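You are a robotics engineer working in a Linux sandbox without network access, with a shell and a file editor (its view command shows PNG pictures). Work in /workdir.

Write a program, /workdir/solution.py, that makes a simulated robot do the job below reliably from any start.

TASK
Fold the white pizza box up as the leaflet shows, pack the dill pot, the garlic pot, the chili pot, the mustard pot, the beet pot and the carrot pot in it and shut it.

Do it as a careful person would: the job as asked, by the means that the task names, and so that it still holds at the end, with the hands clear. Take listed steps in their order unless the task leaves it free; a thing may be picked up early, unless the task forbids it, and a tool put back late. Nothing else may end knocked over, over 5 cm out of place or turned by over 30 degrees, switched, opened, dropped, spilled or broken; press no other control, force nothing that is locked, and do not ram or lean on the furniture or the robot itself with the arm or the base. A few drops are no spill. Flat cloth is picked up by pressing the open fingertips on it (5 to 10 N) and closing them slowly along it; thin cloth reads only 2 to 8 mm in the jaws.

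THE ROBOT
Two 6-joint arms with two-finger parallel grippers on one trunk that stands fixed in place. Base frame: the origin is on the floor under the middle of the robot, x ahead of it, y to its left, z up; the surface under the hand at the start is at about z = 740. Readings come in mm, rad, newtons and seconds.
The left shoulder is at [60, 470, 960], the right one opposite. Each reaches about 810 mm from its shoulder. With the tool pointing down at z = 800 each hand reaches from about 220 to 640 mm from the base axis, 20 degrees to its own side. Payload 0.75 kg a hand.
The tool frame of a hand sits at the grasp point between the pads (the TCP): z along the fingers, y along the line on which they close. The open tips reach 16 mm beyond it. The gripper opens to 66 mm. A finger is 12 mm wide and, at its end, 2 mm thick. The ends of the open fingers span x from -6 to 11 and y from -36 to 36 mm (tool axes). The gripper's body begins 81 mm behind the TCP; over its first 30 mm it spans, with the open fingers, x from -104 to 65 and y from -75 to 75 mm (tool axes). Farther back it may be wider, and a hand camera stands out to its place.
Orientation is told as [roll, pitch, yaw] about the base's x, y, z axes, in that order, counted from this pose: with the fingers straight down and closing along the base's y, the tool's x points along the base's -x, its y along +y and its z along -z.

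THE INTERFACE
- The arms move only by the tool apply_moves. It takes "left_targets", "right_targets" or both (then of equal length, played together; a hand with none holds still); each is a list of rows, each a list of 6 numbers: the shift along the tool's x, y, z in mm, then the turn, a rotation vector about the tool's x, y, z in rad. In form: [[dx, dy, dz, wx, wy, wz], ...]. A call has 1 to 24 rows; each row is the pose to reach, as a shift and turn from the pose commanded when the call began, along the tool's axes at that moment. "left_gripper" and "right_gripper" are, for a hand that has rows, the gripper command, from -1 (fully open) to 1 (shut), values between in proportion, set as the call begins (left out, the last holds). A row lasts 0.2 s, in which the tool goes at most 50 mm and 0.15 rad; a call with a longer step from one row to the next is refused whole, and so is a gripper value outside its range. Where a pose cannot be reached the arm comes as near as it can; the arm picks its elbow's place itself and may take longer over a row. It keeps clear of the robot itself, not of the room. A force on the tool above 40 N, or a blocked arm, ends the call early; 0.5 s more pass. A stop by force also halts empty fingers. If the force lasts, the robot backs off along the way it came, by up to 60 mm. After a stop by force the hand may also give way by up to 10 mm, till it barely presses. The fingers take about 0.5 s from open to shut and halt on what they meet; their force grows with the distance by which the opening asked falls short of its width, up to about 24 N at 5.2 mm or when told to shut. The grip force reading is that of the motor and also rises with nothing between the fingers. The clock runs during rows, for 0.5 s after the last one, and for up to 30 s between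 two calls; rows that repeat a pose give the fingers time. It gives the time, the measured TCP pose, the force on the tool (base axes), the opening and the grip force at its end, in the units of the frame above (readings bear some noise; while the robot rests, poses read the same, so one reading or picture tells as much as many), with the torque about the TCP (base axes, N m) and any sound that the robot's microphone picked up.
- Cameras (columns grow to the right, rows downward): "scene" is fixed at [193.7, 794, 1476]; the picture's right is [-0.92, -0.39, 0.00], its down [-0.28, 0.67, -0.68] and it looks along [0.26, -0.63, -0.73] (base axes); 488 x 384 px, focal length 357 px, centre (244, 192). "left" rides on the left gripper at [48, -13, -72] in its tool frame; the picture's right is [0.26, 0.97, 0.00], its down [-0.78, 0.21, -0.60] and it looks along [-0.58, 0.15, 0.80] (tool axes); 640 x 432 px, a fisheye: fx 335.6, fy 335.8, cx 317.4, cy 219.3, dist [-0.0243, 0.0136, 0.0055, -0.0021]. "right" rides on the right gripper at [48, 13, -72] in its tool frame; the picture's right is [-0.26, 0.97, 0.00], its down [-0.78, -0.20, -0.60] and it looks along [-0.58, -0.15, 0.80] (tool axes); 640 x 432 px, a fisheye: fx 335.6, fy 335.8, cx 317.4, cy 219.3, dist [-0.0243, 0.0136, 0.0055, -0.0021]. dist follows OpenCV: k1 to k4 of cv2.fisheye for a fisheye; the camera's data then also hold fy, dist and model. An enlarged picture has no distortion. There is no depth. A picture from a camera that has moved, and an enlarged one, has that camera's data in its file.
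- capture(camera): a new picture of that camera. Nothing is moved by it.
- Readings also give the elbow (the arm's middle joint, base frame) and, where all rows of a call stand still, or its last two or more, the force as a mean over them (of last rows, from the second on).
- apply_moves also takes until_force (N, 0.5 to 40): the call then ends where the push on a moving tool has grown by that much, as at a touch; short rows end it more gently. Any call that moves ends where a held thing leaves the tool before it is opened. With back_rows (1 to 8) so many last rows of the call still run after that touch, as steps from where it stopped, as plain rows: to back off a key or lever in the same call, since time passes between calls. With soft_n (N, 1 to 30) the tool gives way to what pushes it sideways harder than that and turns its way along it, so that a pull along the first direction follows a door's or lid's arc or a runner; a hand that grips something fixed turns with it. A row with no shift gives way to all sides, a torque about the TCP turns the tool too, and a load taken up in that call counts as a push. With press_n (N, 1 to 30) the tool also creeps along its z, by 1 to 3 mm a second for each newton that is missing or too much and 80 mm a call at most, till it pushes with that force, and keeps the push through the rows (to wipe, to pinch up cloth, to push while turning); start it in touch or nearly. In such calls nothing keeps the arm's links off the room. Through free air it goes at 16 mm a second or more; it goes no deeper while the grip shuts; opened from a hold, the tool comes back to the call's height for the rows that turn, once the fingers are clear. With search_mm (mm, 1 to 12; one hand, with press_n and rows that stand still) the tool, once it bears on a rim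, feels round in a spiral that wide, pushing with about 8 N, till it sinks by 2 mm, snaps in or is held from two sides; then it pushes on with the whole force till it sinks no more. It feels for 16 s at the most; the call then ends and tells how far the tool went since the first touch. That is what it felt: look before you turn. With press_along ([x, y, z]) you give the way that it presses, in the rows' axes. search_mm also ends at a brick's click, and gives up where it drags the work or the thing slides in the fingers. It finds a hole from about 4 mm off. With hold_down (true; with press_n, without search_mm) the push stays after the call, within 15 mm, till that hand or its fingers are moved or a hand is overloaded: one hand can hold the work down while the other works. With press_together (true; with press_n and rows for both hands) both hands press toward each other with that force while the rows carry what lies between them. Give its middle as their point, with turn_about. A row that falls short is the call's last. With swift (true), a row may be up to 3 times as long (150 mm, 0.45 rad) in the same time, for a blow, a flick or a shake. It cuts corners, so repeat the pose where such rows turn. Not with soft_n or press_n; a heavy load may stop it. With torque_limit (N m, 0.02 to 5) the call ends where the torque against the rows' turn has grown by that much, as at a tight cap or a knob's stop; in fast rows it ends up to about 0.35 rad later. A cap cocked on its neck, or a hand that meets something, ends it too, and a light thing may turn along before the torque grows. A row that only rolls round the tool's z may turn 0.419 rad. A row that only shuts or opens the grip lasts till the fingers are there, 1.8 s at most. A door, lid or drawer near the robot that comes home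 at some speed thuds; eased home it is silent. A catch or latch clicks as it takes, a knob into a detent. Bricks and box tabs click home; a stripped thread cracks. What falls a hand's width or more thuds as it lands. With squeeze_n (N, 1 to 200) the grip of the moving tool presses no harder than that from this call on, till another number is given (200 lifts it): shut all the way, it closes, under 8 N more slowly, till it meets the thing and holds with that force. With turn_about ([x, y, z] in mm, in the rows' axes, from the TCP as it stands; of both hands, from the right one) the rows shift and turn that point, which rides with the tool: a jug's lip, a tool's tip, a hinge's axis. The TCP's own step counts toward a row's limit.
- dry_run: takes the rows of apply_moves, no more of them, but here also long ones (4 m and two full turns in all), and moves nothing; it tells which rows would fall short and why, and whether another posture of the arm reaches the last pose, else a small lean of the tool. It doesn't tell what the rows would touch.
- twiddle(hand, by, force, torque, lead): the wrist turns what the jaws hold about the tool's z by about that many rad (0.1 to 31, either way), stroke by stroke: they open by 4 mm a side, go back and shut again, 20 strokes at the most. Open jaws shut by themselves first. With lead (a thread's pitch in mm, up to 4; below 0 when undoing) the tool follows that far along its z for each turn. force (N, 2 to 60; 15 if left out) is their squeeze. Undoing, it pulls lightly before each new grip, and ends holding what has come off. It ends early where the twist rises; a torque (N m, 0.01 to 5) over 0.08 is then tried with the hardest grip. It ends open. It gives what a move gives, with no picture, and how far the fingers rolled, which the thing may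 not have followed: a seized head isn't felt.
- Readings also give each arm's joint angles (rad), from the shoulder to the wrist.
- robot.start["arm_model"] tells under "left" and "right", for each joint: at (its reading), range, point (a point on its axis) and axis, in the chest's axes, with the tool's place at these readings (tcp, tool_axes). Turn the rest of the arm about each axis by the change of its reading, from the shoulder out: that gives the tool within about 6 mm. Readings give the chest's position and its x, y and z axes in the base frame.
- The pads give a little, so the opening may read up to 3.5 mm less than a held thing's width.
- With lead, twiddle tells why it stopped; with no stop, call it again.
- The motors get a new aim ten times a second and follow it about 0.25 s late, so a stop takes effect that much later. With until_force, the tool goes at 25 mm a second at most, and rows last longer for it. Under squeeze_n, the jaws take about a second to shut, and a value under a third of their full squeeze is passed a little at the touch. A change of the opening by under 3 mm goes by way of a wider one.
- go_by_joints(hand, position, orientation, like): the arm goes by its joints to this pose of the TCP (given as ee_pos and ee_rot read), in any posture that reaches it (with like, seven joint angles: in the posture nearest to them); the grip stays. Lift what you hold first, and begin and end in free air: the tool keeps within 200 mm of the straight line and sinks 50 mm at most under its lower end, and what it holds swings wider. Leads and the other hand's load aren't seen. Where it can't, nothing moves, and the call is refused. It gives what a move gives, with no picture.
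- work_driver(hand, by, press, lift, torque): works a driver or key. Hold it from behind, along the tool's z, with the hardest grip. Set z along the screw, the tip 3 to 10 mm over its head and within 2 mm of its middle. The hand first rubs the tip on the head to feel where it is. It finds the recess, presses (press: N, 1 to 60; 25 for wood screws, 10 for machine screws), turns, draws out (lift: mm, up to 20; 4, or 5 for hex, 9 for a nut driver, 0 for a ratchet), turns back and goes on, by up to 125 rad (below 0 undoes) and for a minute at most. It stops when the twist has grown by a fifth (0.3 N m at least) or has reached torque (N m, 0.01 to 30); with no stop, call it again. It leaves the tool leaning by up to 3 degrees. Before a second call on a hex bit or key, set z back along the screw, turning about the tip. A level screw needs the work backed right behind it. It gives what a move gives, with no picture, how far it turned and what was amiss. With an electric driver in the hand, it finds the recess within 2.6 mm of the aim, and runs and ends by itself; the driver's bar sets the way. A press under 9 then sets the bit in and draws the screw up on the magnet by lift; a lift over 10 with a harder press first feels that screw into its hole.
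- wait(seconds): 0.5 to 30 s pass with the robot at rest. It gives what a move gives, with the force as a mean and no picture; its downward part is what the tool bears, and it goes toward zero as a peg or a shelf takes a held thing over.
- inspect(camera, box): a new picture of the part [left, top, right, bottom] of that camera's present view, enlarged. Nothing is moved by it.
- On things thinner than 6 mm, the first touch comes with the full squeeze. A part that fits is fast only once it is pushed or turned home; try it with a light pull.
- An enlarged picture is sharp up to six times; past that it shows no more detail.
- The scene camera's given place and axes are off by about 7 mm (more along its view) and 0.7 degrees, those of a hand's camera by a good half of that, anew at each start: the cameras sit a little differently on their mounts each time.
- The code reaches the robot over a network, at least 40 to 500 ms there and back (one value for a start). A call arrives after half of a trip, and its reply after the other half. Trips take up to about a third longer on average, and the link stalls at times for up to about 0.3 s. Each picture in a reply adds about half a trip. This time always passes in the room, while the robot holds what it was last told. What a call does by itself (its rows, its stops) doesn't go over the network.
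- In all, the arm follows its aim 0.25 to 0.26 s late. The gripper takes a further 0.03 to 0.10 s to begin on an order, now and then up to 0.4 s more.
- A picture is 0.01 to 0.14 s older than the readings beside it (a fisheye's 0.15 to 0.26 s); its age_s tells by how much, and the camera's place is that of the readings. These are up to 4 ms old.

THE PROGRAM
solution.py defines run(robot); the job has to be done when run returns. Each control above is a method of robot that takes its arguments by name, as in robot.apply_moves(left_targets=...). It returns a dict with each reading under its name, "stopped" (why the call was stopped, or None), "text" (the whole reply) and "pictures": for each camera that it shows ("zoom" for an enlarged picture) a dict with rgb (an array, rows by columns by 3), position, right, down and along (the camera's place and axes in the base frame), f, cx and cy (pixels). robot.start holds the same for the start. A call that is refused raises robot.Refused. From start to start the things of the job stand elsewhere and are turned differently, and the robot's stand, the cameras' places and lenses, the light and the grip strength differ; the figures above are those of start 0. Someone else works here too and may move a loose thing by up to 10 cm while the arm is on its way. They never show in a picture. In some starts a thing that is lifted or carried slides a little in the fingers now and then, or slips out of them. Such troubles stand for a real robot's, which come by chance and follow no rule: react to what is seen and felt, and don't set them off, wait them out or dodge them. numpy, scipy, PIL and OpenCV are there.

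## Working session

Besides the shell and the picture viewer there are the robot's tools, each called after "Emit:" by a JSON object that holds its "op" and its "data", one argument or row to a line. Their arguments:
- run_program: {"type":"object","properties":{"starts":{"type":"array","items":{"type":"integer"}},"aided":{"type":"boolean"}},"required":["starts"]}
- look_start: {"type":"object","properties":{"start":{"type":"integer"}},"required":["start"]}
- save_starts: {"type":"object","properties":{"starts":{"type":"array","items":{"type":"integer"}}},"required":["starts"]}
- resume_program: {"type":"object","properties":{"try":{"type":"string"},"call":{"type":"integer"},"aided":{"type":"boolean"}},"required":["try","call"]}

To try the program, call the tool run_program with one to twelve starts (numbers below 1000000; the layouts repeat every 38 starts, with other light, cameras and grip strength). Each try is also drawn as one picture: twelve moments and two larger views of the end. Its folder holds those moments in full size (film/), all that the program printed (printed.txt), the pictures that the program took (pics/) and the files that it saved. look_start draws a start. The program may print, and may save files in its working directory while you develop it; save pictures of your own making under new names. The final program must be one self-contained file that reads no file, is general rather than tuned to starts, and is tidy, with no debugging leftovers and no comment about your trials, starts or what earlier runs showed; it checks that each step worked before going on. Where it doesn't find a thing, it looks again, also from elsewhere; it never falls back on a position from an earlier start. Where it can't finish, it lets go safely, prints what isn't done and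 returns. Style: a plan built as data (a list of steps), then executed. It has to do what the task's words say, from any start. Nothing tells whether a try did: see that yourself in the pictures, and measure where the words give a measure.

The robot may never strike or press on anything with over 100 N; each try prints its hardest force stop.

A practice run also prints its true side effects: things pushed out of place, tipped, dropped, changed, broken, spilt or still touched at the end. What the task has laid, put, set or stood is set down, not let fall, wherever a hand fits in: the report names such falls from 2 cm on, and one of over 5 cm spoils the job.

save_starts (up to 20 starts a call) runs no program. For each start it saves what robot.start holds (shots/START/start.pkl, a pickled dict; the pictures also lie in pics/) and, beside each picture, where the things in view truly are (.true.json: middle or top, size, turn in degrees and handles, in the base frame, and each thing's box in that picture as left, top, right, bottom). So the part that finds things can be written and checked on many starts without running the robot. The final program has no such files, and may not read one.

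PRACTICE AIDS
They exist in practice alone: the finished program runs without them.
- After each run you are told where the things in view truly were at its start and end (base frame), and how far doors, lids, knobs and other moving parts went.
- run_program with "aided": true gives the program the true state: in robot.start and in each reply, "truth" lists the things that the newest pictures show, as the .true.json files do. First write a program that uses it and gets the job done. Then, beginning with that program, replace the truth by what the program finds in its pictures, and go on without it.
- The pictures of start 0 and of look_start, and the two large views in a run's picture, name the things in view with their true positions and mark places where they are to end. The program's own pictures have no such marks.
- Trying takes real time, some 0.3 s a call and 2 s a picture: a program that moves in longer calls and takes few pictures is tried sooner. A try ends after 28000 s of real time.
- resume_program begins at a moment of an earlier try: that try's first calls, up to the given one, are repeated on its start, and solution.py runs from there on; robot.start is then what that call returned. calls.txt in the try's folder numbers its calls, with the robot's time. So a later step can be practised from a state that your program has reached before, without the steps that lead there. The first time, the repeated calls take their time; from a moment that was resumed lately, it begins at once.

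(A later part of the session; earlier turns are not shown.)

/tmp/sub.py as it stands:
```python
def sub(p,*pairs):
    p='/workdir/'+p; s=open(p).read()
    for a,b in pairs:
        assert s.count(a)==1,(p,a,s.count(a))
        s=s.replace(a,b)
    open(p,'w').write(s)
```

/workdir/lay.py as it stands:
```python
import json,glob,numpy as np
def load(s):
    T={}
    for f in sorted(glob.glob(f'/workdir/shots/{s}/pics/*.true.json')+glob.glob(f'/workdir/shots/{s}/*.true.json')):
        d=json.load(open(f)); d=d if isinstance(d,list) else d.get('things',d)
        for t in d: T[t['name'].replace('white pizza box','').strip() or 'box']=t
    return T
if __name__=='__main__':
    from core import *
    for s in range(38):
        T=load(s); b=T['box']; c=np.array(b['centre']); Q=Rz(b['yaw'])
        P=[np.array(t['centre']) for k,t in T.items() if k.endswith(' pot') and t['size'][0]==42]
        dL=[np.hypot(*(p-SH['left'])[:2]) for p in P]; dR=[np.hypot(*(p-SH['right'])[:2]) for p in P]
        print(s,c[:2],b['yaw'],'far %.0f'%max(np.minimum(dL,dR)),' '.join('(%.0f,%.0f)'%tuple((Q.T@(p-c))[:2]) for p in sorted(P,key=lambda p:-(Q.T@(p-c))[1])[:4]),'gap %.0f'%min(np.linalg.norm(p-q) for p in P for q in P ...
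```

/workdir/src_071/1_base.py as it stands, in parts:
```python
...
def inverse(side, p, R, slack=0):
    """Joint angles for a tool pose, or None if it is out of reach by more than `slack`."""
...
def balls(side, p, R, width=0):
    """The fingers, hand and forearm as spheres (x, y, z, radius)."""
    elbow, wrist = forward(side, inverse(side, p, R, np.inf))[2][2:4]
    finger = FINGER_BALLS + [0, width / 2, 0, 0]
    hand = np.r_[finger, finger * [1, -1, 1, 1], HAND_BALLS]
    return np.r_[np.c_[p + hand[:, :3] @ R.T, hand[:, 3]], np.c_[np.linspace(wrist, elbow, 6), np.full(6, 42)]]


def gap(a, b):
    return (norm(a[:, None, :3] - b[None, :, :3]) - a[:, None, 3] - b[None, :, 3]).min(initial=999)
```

```bash
cd /workdir && ls && wc -l src/*.py solution.py && cat src/6_pots.py
```

```text
__pycache__
build.py
calfit.pkl
core.py
dbg.py
e1.py
e2.py
e3.py
e4.py
e5.py
e6.py
e7.py
exp.py
fold.py
geo.py
kin.py
lay.py
lib.py
lib0.py
mock.py
mont.py
ops.py
pics
rect.py
runs
shots
solution.py
src
src_058
src_059
src_060
src_061
src_063
src_066
src_071
start0
summ.py
t.py
tab.py
top.py
v
vis.py
   166 src/1_base.py
   130 src/2_box.py
    85 src/3_see.py
   346 src/3b_track.py
   326 src/4_arms.py
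   740 src/5_fold.py
   220 src/6_pots.py
   128 src/7_plan.py
  2141 solution.py
  4282 total

# -------------------------------------------------------------------------------------------------------------- pots

PLACES_IN_BOX = [(x, y) for y in (37, -33) for x in (52, 0, -52)]


def in_box(box, p):
    return box.angle['front wall'] > 80 and abs(box.local(p)[:2]).max() < 75


def see_pots(bot, pic):
    """Note the pots that a picture shows. A packed pot is known by its place, which is surer than its colour."""
    packed, seen = {name: p for name, p in bot.pots.items() if in_box(bot.box, p)}, {}
    for name, p in find_pots(pic, bot.box).items():
        if name not in packed or in_box(bot.box, p):
            seen[next((other for other, q in packed.items() if norm(p - q) < POT_RADIUS), name)] = p
    bot.pots.update(seen)
    return seen


def survey_pots(bot):
    """Look over the table in front of the box until all six pots are found."""
    bot.left.park()
    bot.pots = {name: p for name, p in bot.pots.items() if in_box(bot.box, p)}
    views = []
    for k, (x, y, heading) in enumerate(((400, -50, 40), (350, -300, 110), (450, -150, -20), (350, -150, 100),
                                         (300, 0, 40), (560, -230, 0), (300, -200, 0))):
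        if k > 2 and len(bot.pots) == len(POTS):
            break
        views.append(bot.view(bot.right, vec(x, y, TABLE), heading, 360))
        see_pots(bot, views[-1])
    if len(bot.pots) < len(POTS):
        bot.right.park()
        for at, heading in product(((0, 0), (150, -100), (0, 250)), (0, -90)):
            if len(bot.pots) < len(POTS):
                bot.left.rise(250)
                see_pots(bot, bot.view(bot.left, bot.box.at(*at), heading, 380))
        bot.left.park()
    if len(bot.pots) < len(POTS):
        raise Trouble('not found: the ' + ', the '.join(name for name in POTS if name not in bot.pots))
    known = np.r_[list(bot.pots.values()), bot.box.balls(PANELS)[:, :3]]
    spots, bot.things = bare_spots(views, known), find_things(views, known)
    bot.bare_spots = spots[spots[:, 0] > min(370, *(p[0] for p in bot.pots.values()))]  # well clear of the table's edge


def obstacles(bot, name):
    """What the fingers must keep clear of when they hold this pot, as circles (x, y, radius)."""
    box = bot.box
    out = [(*p[:2], POT_RADIUS) for other, p in bot.pots.items() if other != name]
    if box.angle['front wall'] > 80:
        for u, m in product(np.linspace(-88, 88, 17), (1, -1)):
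            out += [(*box.at(m * 87, u)[:2], 9), (*box.at(u, m * 88)[:2], 9)]
    return np.array(out)


def best_grasp(bot, name, side, at, tilt, spin, headings=None):
    """The best pose for holding this pot at `at`, or None. After a failed try the hand may come nearer to things."""
    if headings is None:
        ahead = bearing(at - SHOULDER[side])
        headings = ahead + (np.arange(-180, 180, 15) if tilt == 0 else np.arange(-60, 61, 15))
    circles, options = obstacles(bot, name), [(-.2 - bot.retries, None)]
    for heading in headings:
        R = tool(heading, tilt, spin)
        p = at + 10 * UP - R @ TIP
        free = min(room(side, p, R), room(side, p + 62 * UP, R) + .3)
        if free > .3:
            fingers = at - 15 * np.tan(np.radians(tilt)) * level(heading) + np.outer((30, -30), R[:, 1])
            clear = (norm(fingers[:, None, :2] - circles[:, :2]) - circles[:, 2]).min() - 8
            if clear > 1:
                crowded = max(0, 24 - gap(bot.things, balls(side, p, R, 60)))
                merit = min(free, 1) + min(clear, 16) / 8 - abs(inverse(side, p, R)[5]) / 6 - crowded / 6
                options.append((merit, (p, R)))
    return max(options, key=lambda option: option[0])[1]


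def plan_carry(bot, name, goals, arms, tilts=(0, 10, 20, 28, 36, 44), headings=None):
    """An arm, its tilt and spin, and the first of the goals to which it can take the pot; or None."""
    for tilt, arm in product(tilts, arms):
        for spin in (0, 180)[:1 + (tilt > 0)]:
            if best_grasp(bot, name, arm.side, bot.pots[name], tilt, spin):
                for goal in goals:
                    put = best_grasp(bot, name, arm.side, goal, tilt, spin, headings)
                    if put:
                        return arm, tilt, spin, goal, put
    return None


def carry(bot, name, arm, tilt, spin, goal, put):
    """Pick a pot up and set it down at the goal."""
    (bot.left if arm is bot.right else bot.right).park()
    for _ in range(4):
        expected = bot.pots[name]
        take = best_grasp(bot, name, arm.side, expected, tilt, spin)
        if take is None:
            raise Trouble(f'the {name} has moved out of reach')
        p, R = take
        arm.rise(80)
        arm.swing(p + 80 * UP, R, width=60, squeeze_n=200)
        if name not in see_pots(bot, arm.picture()):
            del bot.pots[name]
            raise Trouble(f'the {name} is no longer there')
        if norm(bot.pots[name] - expected) < 14:
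            break
    else:
        raise Trouble(f'the {name} does not stay put')
    p = p + bot.pots[name] - expected
    arm.to((p + 32 * UP, R), step=20, within=2.5, tries=2)
    arm.to((p, R), step=12, within=4, tries=2)
    arm.jaws(0, 5)
    if not 35 < arm.opening() < 46:
        raise Trouble(f'the {name} is not in the fingers')
    higher = (arm.pose()[0] - p) * UP
    p, put = p + higher, (put[0] + higher, put[1])
    lift = (62 if in_box(bot.box, goal) or in_box(bot.box, expected) else 44) * UP
    try:
        arm.to((p + lift, R), step=15, within=5, tries=2)
        if arm.opening() > 35:
            arm.swing(put[0] + lift, put[1])
        if arm.opening() < 35:
            raise Trouble(f'the {name} slipped out')
        arm.to((put[0] + 8 * UP, put[1]), step=12, tries=0)
        if arm.pose()[0][2] > put[0][2] + 18:
            raise Trouble(f'something is in the way of the {name}')
    except Trouble:
        del bot.pots[name]
        if arm.opening() > 35:
            arm.rise(70)
            arm.swing(p + lift, R)
            arm.go((p, R), step=8)
        raise
    arm.correct(put[0] + 8 * UP, put[1], within=2, tries=2)
    arm.go((put[0] - UP, put[1]), step=3)
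    arm.jaws(54)
    arm.rise(85)
    bot.pots[name] = goal


def free_spots(bot, name, card, distance):
    """Bare spots on the table, away from the other pots and at this distance from the card; less after a failed try."""
    spots, closer = bot.bare_spots + (bot.box.centre[2] - TABLE) * UP, min(3 * bot.retries, 9)
    others = np.array([p for other, p in bot.pots.items() if other != name])
    return spots[(distance_to(card, spots) > distance - closer) & (distance_to(others, spots) > 62 - closer)]


def clear_way(bot):
    """Move the pots that stand where the blank is going to be folded."""
    box = bot.box
    goal, yaw = work_pose(bot)
    bot.clear_from = max(bot.clear_from, goal[1])
    poses = [Box(box.centre + u * (goal - box.centre), box.yaw + u * (yaw - box.yaw)) for u in np.linspace(0, 1, 8)]
    poses += [Box(goal + (drift, -14, 0), yaw) for drift in (-14, 0)]
    swept = np.concatenate([pose.balls(PANELS) for pose in poses])

    def nearer_than(distance):
        return [name for name, p in bot.pots.items() if distance_to(swept, p[None])[0] < POT_RADIUS + distance]

    survey_pots(bot)
    for _ in range(2 * len(POTS)):
        for name in sorted(nearer_than(21), key=lambda n: bot.pots[n][1]):
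            spots = free_spots(bot, name, swept, POT_RADIUS + 32)
            plan = plan_carry(bot, name, sorted(spots, key=lambda p: norm(p - SHOULDER['left'])), (bot.right, bot.left))
            if plan:
                carry(bot, name, *plan)
                break
        else:
            break
    bot.right.park()
    return not nearer_than(8 - 4 * bot.retries)


def pack_one(bot):
    """Put one more pot into the box, or else bring one to where the left hand reaches it."""
    box = bot.box
    todo = [name for name, p in bot.pots.items() if not in_box(box, p)]
    todo.sort(key=lambda name: norm(bot.pots[name] - SHOULDER['left']))
    packed = [p for p in bot.pots.values() if in_box(box, p)]
    places = [box.at(x, y, 3) for x, y in PLACES_IN_BOX + list(product(range(-58, 59, 6), range(-36, 41, 6)))]
    places = [p for p in places if all(norm(p - other) > 2 * POT_RADIUS + 4 for other in packed)]
    for name in todo:
        plan = plan_carry(bot, name, places[:12], (bot.left,), (0, 10), box.yaw + vec(0, 180))
        if plan:
            carry(bot, name, *plan)
            see_pots(bot, bot.look(height=260))
            return
    for name in todo:
        spots = free_spots(bot, name, box.bent(COVER, (0, 0)).balls(PANELS), 63)
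        spots = spots[norm((spots - SHOULDER['left'])[:, :2]) < 578]
        plan = plan_carry(bot, name, sorted(spots, key=lambda p: norm(p - SHOULDER['right'])), (bot.right, bot.left))
        if plan:
            carry(bot, name, *plan)
            return
    raise Trouble('no pot can be brought to the box')


def pots_seen_in_box(bot):
    """Look into the box, each time from where the pots not yet seen should show best."""
    arm, box, seen = bot.left, bot.box, set()
    for heading, height in ((0, 280), (90, 320), (-90, 260), (180, 360)):
        rims = np.array([p + POT_HEIGHT * UP + 30 * level(a) for name, p in bot.pots.items() if name not in seen
                         for a in range(0, 360, 45)])
        if len(rims):
            options = []
            for detour, p, R in bot.viewpoints(arm, box.centre, heading, height):
                pic = arm.foresee(p, R)
                options.append((sample(pic.dark, pic.project(rims), 1).sum() + detour / 100, p, R))
            seen |= {name for name, p in see_pots(bot, arm.picture_from(options)).items() if in_box(box, p)}
    return seen


def pack_pots(bot):
    settle_box(bot, 300, 165)
    survey_pots(bot)
    for _ in range(3 * len(POTS)):
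        if all(in_box(bot.box, p) for p in bot.pots.values()):
            break
        pack_one(bot)
    bot.right.park()
    bot.pots = {name: bot.pots[name] for name in pots_seen_in_box(bot)}
    return len(bot.pots) == len(POTS)
```

```bash
cd /workdir && cat v/bowl3.py; cat mock.py; cat /tmp/sub.py
```

```text
import sys,pickle; sys.path.insert(0,'/workdir')
from lib import *
import lay
TH=pickle.load(open('/workdir/v/things.pkl','rb'))
class B: pass
out={}
for L in sorted(TH):
    T=lay.load(L); t=TH[L]
    k=[n for n in T if 'cage' in n or 'bowl' in n]
    if not k: continue
    bowl=vec(*T[k[0]]['centre'][:2],740)+(vec(159,-70,0) if 'cage' in k[0] else 0)
    lug=np.array([(*(bowl+[x,y,60]),6) for x in (-5,5) for y in (55,65,75,80)])
    b=B(); b.box=Box(vec(400,165,740),-6); b.pots={n:vec(*T[n]['centre'][:2],740) for n in POTS}; b.things=t['things']; b.retries=0
    for n in sorted(POTS,key=lambda n:norm(b.pots[n]-SHOULDER['left'])):
        arm=B(); arm.side='right'
        plan=plan_carry(b,n,[vec(375,-10,740),vec(420,30,740),vec(330,-40,740),vec(480,60,740)],(arm,))
        if not plan: print(L,n,'none')
        else:
            p,R=best_grasp(b,n,'right',b.pots[n],*plan[1:3]); g=gap(lug,balls('right',p,R,60))
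            fingers=b.pots[n]+np.outer((30,-30),R[:,1]); c=obstacles(b,n)
            clear=(norm(fingers[:,None,:2]-c[:,:2])-c[:,2]).min()-8 if len(c) else 99
            out[L,n]=(plan[1],plan[2],round(bearing(-R[:,0])),round(g),round(clear))
        if len(b.pots)>2: del b.pots[n]
        else: b.pots[n]=vec(400,165,740)
if sys.argv[1]=='save': pickle.dump(out,open('/tmp/bowl.pkl','wb'))
old=pickle.load(open('/tmp/bowl.pkl','rb'))
for k,v in out.items():
    if min(v[3],old[k][3])<16 or v[:2]!=old[k][:2] or (v[4]<12 and v[4]<old[k][4]): print(k,old[k],v)
print(len(out),sum(v!=old[k] for k,v in out.items()))
"""kinematic dry run of the whole plan: finds python errors, reach problems and pot plans"""
import sys,pickle,time,traceback; import numpy as np
import lib as L
from lib import *
from lay import load
class Refused(Exception): pass
def frames():
    f=sys._getframe(); o={}
    while f: o.setdefault(f.f_code.co_name,f); f=f.f_back
    return o
class Robot:
    Refused=Refused
    def __init__(s,S):
        st=pickle.load(open(f'shots/{S}/start.pkl','rb')); s.n=0; s.rows=0; s.w={'left':66,'right':66}; s.log=[]
        s.P={h:(np.array(st[h+'_ee_pos']),Rotation.from_euler('xyz',st[h+'_ee_rot']).as_matrix()@POINTING_DOWN) for h in s.w}
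        s.start=s.reply(); s.mingap=999
    def capture(s,camera): return {'pictures':{'scene':SCENE}}
    def reply(s):
        r=dict(stopped=None,text=''); F=frames()
        for h,(p,R) in s.P.items():
            q=inverse(h,p,R,np.inf)
            if q is None: q=s.q[h]
            s.q=getattr(s,'q',{}); s.q[h]=q
            r.update({h+'_ee_pos':p,h+'_ee_rot':Rotation.from_matrix(R@POINTING_DOWN).as_euler('xyz'),h+'_joint angles':np.insert(q,2,0),h+'_opening':max(s.w[h],41 if 'carry' in F else 8 if 'roll_front' in F and 'move_box' not in F else 3),h+'_gripper_force':14,h+'_contact_force':[0,0,15]})
        return r
    def apply_moves(s,**k):
        s.n+=1
        for h in s.w:
            if h+'_targets' in k:
                p,R=s.P[h]; T=np.array(k[h+'_targets']); s.rows+=len(T); assert len(T)<=24 and norm(np.diff(np.r_[[[0,0,0]],T[:,:3]],axis=0)).max()<50
                for t in T[::2]:
                    s.P[h]=(p+R@t[:3],R@rot(t[3:]))
                    if all(inverse(a,*s.P[a]) is not None for a in s.w):
                        g=gap(*[balls(a,*s.P[a]) for a in s.w])
                        if g<s.mingap: s.mingap=g; s.where=[n for n in frames() if n in dir(L)][:2]
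                s.P[h]=(p+R@T[-1,:3],R@rot(T[-1,3:]))
                if h+'_gripper' in k: s.w[h]=(1-k[h+'_gripper'])*33
        return s.reply()
    def go_by_joints(s,**k): return s.reply()
    def wait(s,seconds): s.rows+=5*seconds; return s.reply()
st0=pickle.load(open('shots/0/start.pkl','rb')); SCENE=st0['pictures']['scene']; LENS=Picture(st0['pictures']['left'])
def one(S):
    T=load(S); robot=Robot(S); pots={n:vec(*T[n]['centre'][:2],740) for n in POTS}; carries=[]
    L.find_blank=lambda pics:Box(vec(*T['box']['centre'][:2],740),T['box']['yaw'])
    def pic(arm): arm.jaws(None,1); arm.lag_up*=0; arm.lag_down*=0; robot.pics=getattr(robot,'pics',0)+1; arm.lens=LENS; return arm.foresee(*arm.pose())
    Arm.picture=pic; Arm.calibrate=lambda s,v,b,m:len(v)>=4 or print('  few views',s.side,len(v)); Arm.learn=lambda s:None
    L.free_run=lambda p,b:{31:478,13:535,1:540,25:545,35:550,34:535,14:545,11:545}.get(S%38,700); L.bare_spots=lambda v,k:TH[S%38]['spots']
    L.find_things=lambda v,k:TH[S%38]['things']; L.find_pots=lambda p,b:dict(pots) if b.total(*COVER)<150 else {}; L.STIFFNESS=STIFFNESS*1e3
    def track(box,pics,moved,pivot): step(box,moved); return box,2
    def step(box,moved):
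        F=frames(); a=box.angle; last=robot.__dict__.setdefault('seen',{}); step=F['attempt'].f_locals['step'].text; k=last[step]=last.get(step,0)+('move_box' not in F and 'drag_blank' not in F)
        if 'move_box' in F or 'drag_blank' in F or k<2: return True
        if 'stand_flap' in F and a[moved[-1]]>60 and F['stand_flap'].f_lineno<F['stand_flap'].f_code.co_firstlineno+14: return True
        if 'stand_flap' in F: n=moved[-1]; a[n]=a[n]+28 if 'lift_flap' in F else 66 if a[n]<60 else 90
        elif 'fold_ear' in F: n=moved[0]; a[n]=45 if a[n]<30 else 70 if a[n]<60 else 89; a[n.split()[0]+' side']=78
        elif 'raise_front' in F: a['front wall']+=25; a['inner wall']=68
        elif 'straighten_sides' in F: a[moved[0]]=86 if len(moved)==1 else a[moved[0]]
        elif 'roll_front' in F and 'hold' in F['roll_front'].f_locals: a.update({'front wall':90,'wall top':90,'inner wall':90}); F['roll_front'].f_locals['bot'].clicks=2
        elif 'shut_lid' in F and 'p' in F['shut_lid'].f_locals: a['back wall']=a['lid']=90
        return True
    L.track=track
    def carry(bot,name,arm,tilt,spin,goal,put):
        CARRY(bot,name,arm,tilt,spin,goal,put); pots[name]=goal; carries.append(f"{arm.side[0]}{tilt}{'>' if in_box(bot.box,goal) else ''}")
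    L.carry=carry; t=time.time()
    try: L.run(robot)
    except Exception: traceback.print_exc()
    print(S,'calls',robot.n,'pics',robot.pics,'sim %.0f'%(robot.rows*.2+robot.n*.8),'gap %.0f'%robot.mingap,robot.where,' '.join(carries),'%.0fs'%(time.time()-t))
CARRY=L.carry; TH=pickle.load(open('v/things.pkl','rb'))
import os
if os.environ.get('FAST'):
    def skip(bot):
        b=bot.box; b.centre,b.yaw=work_pose(bot); b.centre,b.yaw=work_pose(bot,350,150); b.angle.update(dict.fromkeys(HINGES,90)); b.angle.update({'back wall':42,'lid':15}); return True
    L.PLAN=L.PLAN[:4]+[Step('skip',skip),L.PLAN[-2]]
for S in map(int,sys.argv[1:] or range(38)): one(S)
def sub(p,*pairs):
    p='/workdir/'+p; s=open(p).read()
    for a,b in pairs:
        assert s.count(a)==1,(p,a,s.count(a))
        s=s.replace(a,b)
    open(p,'w').write(s)
```

```bash
cd /workdir && cp -r src src_072pre && python - <<'E'
import sys; sys.path.insert(0,'/tmp')
from sub import sub
sub('src/6_pots.py',("""                crowded = max(0, 24 - gap(bot.things, balls(side, p, R, 60)))
                merit = min(free, 1) + min(clear, 16) / 8 - abs(inverse(side, p, R)[5]) / 6 - crowded / 6
""","""                body = balls(side, p, R, 60)
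                crowded = max(0, 24 - gap(bot.things, body)) / 6 - np.clip(gap(bot.things, body[:6]) - 30, 0, 30) / 20
                merit = min(free, 1) + min(clear, 16) / 8 - abs(inverse(side, p, R)[5]) / 6 - crowded
"""))
E
python build.py; grep -n "def balls" -A22 src/1_base.py src/4_arms.py | head -60; grep -n "def gap" -A8 src/*.py; time python v/bowl3.py cmp | grep -v none
```

```text
src/1_base.py:156:def balls(side, p, R, width=0):
src/1_base.py-157-    """The fingers, hand and forearm as spheres (x, y, z, radius)."""
src/1_base.py-158-    elbow, wrist = forward(side, inverse(side, p, R, np.inf))[2][2:4]
src/1_base.py-159-    finger = FINGER_BALLS + [0, width / 2, 0, 0]
src/1_base.py-160-    hand = np.r_[finger, finger * [1, -1, 1, 1], HAND_BALLS]
src/1_base.py-161-    return np.r_[np.c_[p + hand[:, :3] @ R.T, hand[:, 3]], np.c_[np.linspace(wrist, elbow, 6), np.full(6, 42)]]
src/1_base.py-162-
src/1_base.py-163-
src/1_base.py-164-def gap(a, b):
src/1_base.py-165-    return (norm(a[:, None, :3] - b[None, :, :3]) - a[:, None, 3] - b[None, :, 3]).min(initial=999)
src/1_base.py-166-
src/1_base.py:164:def gap(a, b):
src/1_base.py-165-    return (norm(a[:, None, :3] - b[None, :, :3]) - a[:, None, 3] - b[None, :, 3]).min(initial=999)
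src/1_base.py-166-
(2, 'dill pot') (0, 0, 46, 6, 80) (0, 0, 76, 16, 68)
(3, 'carrot pot') (0, 0, 59, 13, 357) (0, 0, 74, 17, 364)
(7, 'mustard pot') (36, 0, 17, 3, 311) (36, 0, 17, 3, 311)
(9, 'carrot pot') (0, 0, 37, 13, 88) (0, 0, 67, 30, 72)
(14, 'beet pot') (0, 0, 27, 7, 114) (0, 0, -18, 30, 118)
(18, 'mustard pot') (0, 0, 29, 13, 55) (0, 0, 74, 16, 38)
(30, 'mustard pot') (0, 0, 29, 4, 105) (0, 0, -16, 31, 89)
(37, 'mustard pot') (0, 0, 38, 10, 285) (0, 0, 68, 20, 296)
181 17
real	0m12.992s
user	0m11.619s
sys	0m1.388s
```

```bash
cd /workdir && python - <<'E'
import sys; sys.path.insert(0,'/tmp')
from sub import sub
sub('src/6_pots.py',("""                crowded = max(0, 24 - gap(bot.things, body)) / 6 - np.clip(gap(bot.things, body[:6]) - 30, 0, 30) / 20
                merit = min(free, 1) + min(clear, 16) / 8 - abs(inverse(side, p, R)[5]) / 6 - crowded
""","""                space = min(gap(bot.things, body), 24) / 6 + np.clip(gap(bot.things, body[:6]), 30, 60) / 20 - 5.5
                merit = min(free, 1) + min(clear, 16) / 8 - abs(inverse(side, p, R)[5]) / 6 + space
"""))
E
python build.py; awk 'length>120' src/*.py; python v/bowl3.py cmp | grep -v none | tail -3; nproc
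(timeout 500 python mock.py 97 > /tmp/m97.txt 2>&1 &) ; (timeout 500 python mock.py 1 > /tmp/m1.txt 2>&1 &); timeout 400 python v/early.py 1068 1069 1056 1016 1029; sleep 30; tail -n 8 /tmp/m97.txt /tmp/m1.txt
```

```text
(30, 'mustard pot') (0, 0, 29, 4, 105) (0, 0, -16, 31, 89)
(37, 'mustard pot') (0, 0, 38, 10, 285) (0, 0, 68, 20, 296)
181 17
2
1068 e9/-2 l tips [[-4, 4], [-2, 5]] dark 0.33 pots 2 r tips [[7, -5], [-2, -2]] dark 0.30 pots 4 gap 189 
1069 e9/-1 l tips [[11, 3], [5, 1]] dark 0.31 pots 3 r tips [[14, -10], [-12, 1]] dark 0.34 pots 4 gap 90 << MISSED{'mustard pot'} TIPS MISSED{'carrot pot', 'dill pot'}
1056 e17/2 l tips [[6, -19], [8, -15]] dark 0.31 pots 3 r tips [[1, 2], [5, 0]] dark 0.30 pots 0 gap 650 
1016 e4/0 l tips [[14, 7], [15, 5]] dark 0.31 pots 4 r tips [[7, -16], [-5, -10]] dark 0.31 pots 5 gap 138 
1029 e9/-1 l tips [[6, 10], [2, 10]] dark 0.30 pots 3 r tips [[-15, 15], [0, 10]] dark 0.31 pots 5 gap 184 
==> /tmp/m97.txt <==
The box is folded, packed and shut.
97 calls 1170 pics 96 sim 2383 gap 32 ['lower_lid', 'shut_lid'] r10 r20 r20 l0> r0 l0> l28 l0> r20 l0> r10 l0> r10 l0> 16s

==> /tmp/m1.txt <==
The box is folded, packed and shut.
1 calls 1148 pics 92 sim 2359 gap 19 ['roll_front', 'attempt'] r0 l0> r0 l0> r0 l0> r0 l0> r0 l0> r0 l0> 14s
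```

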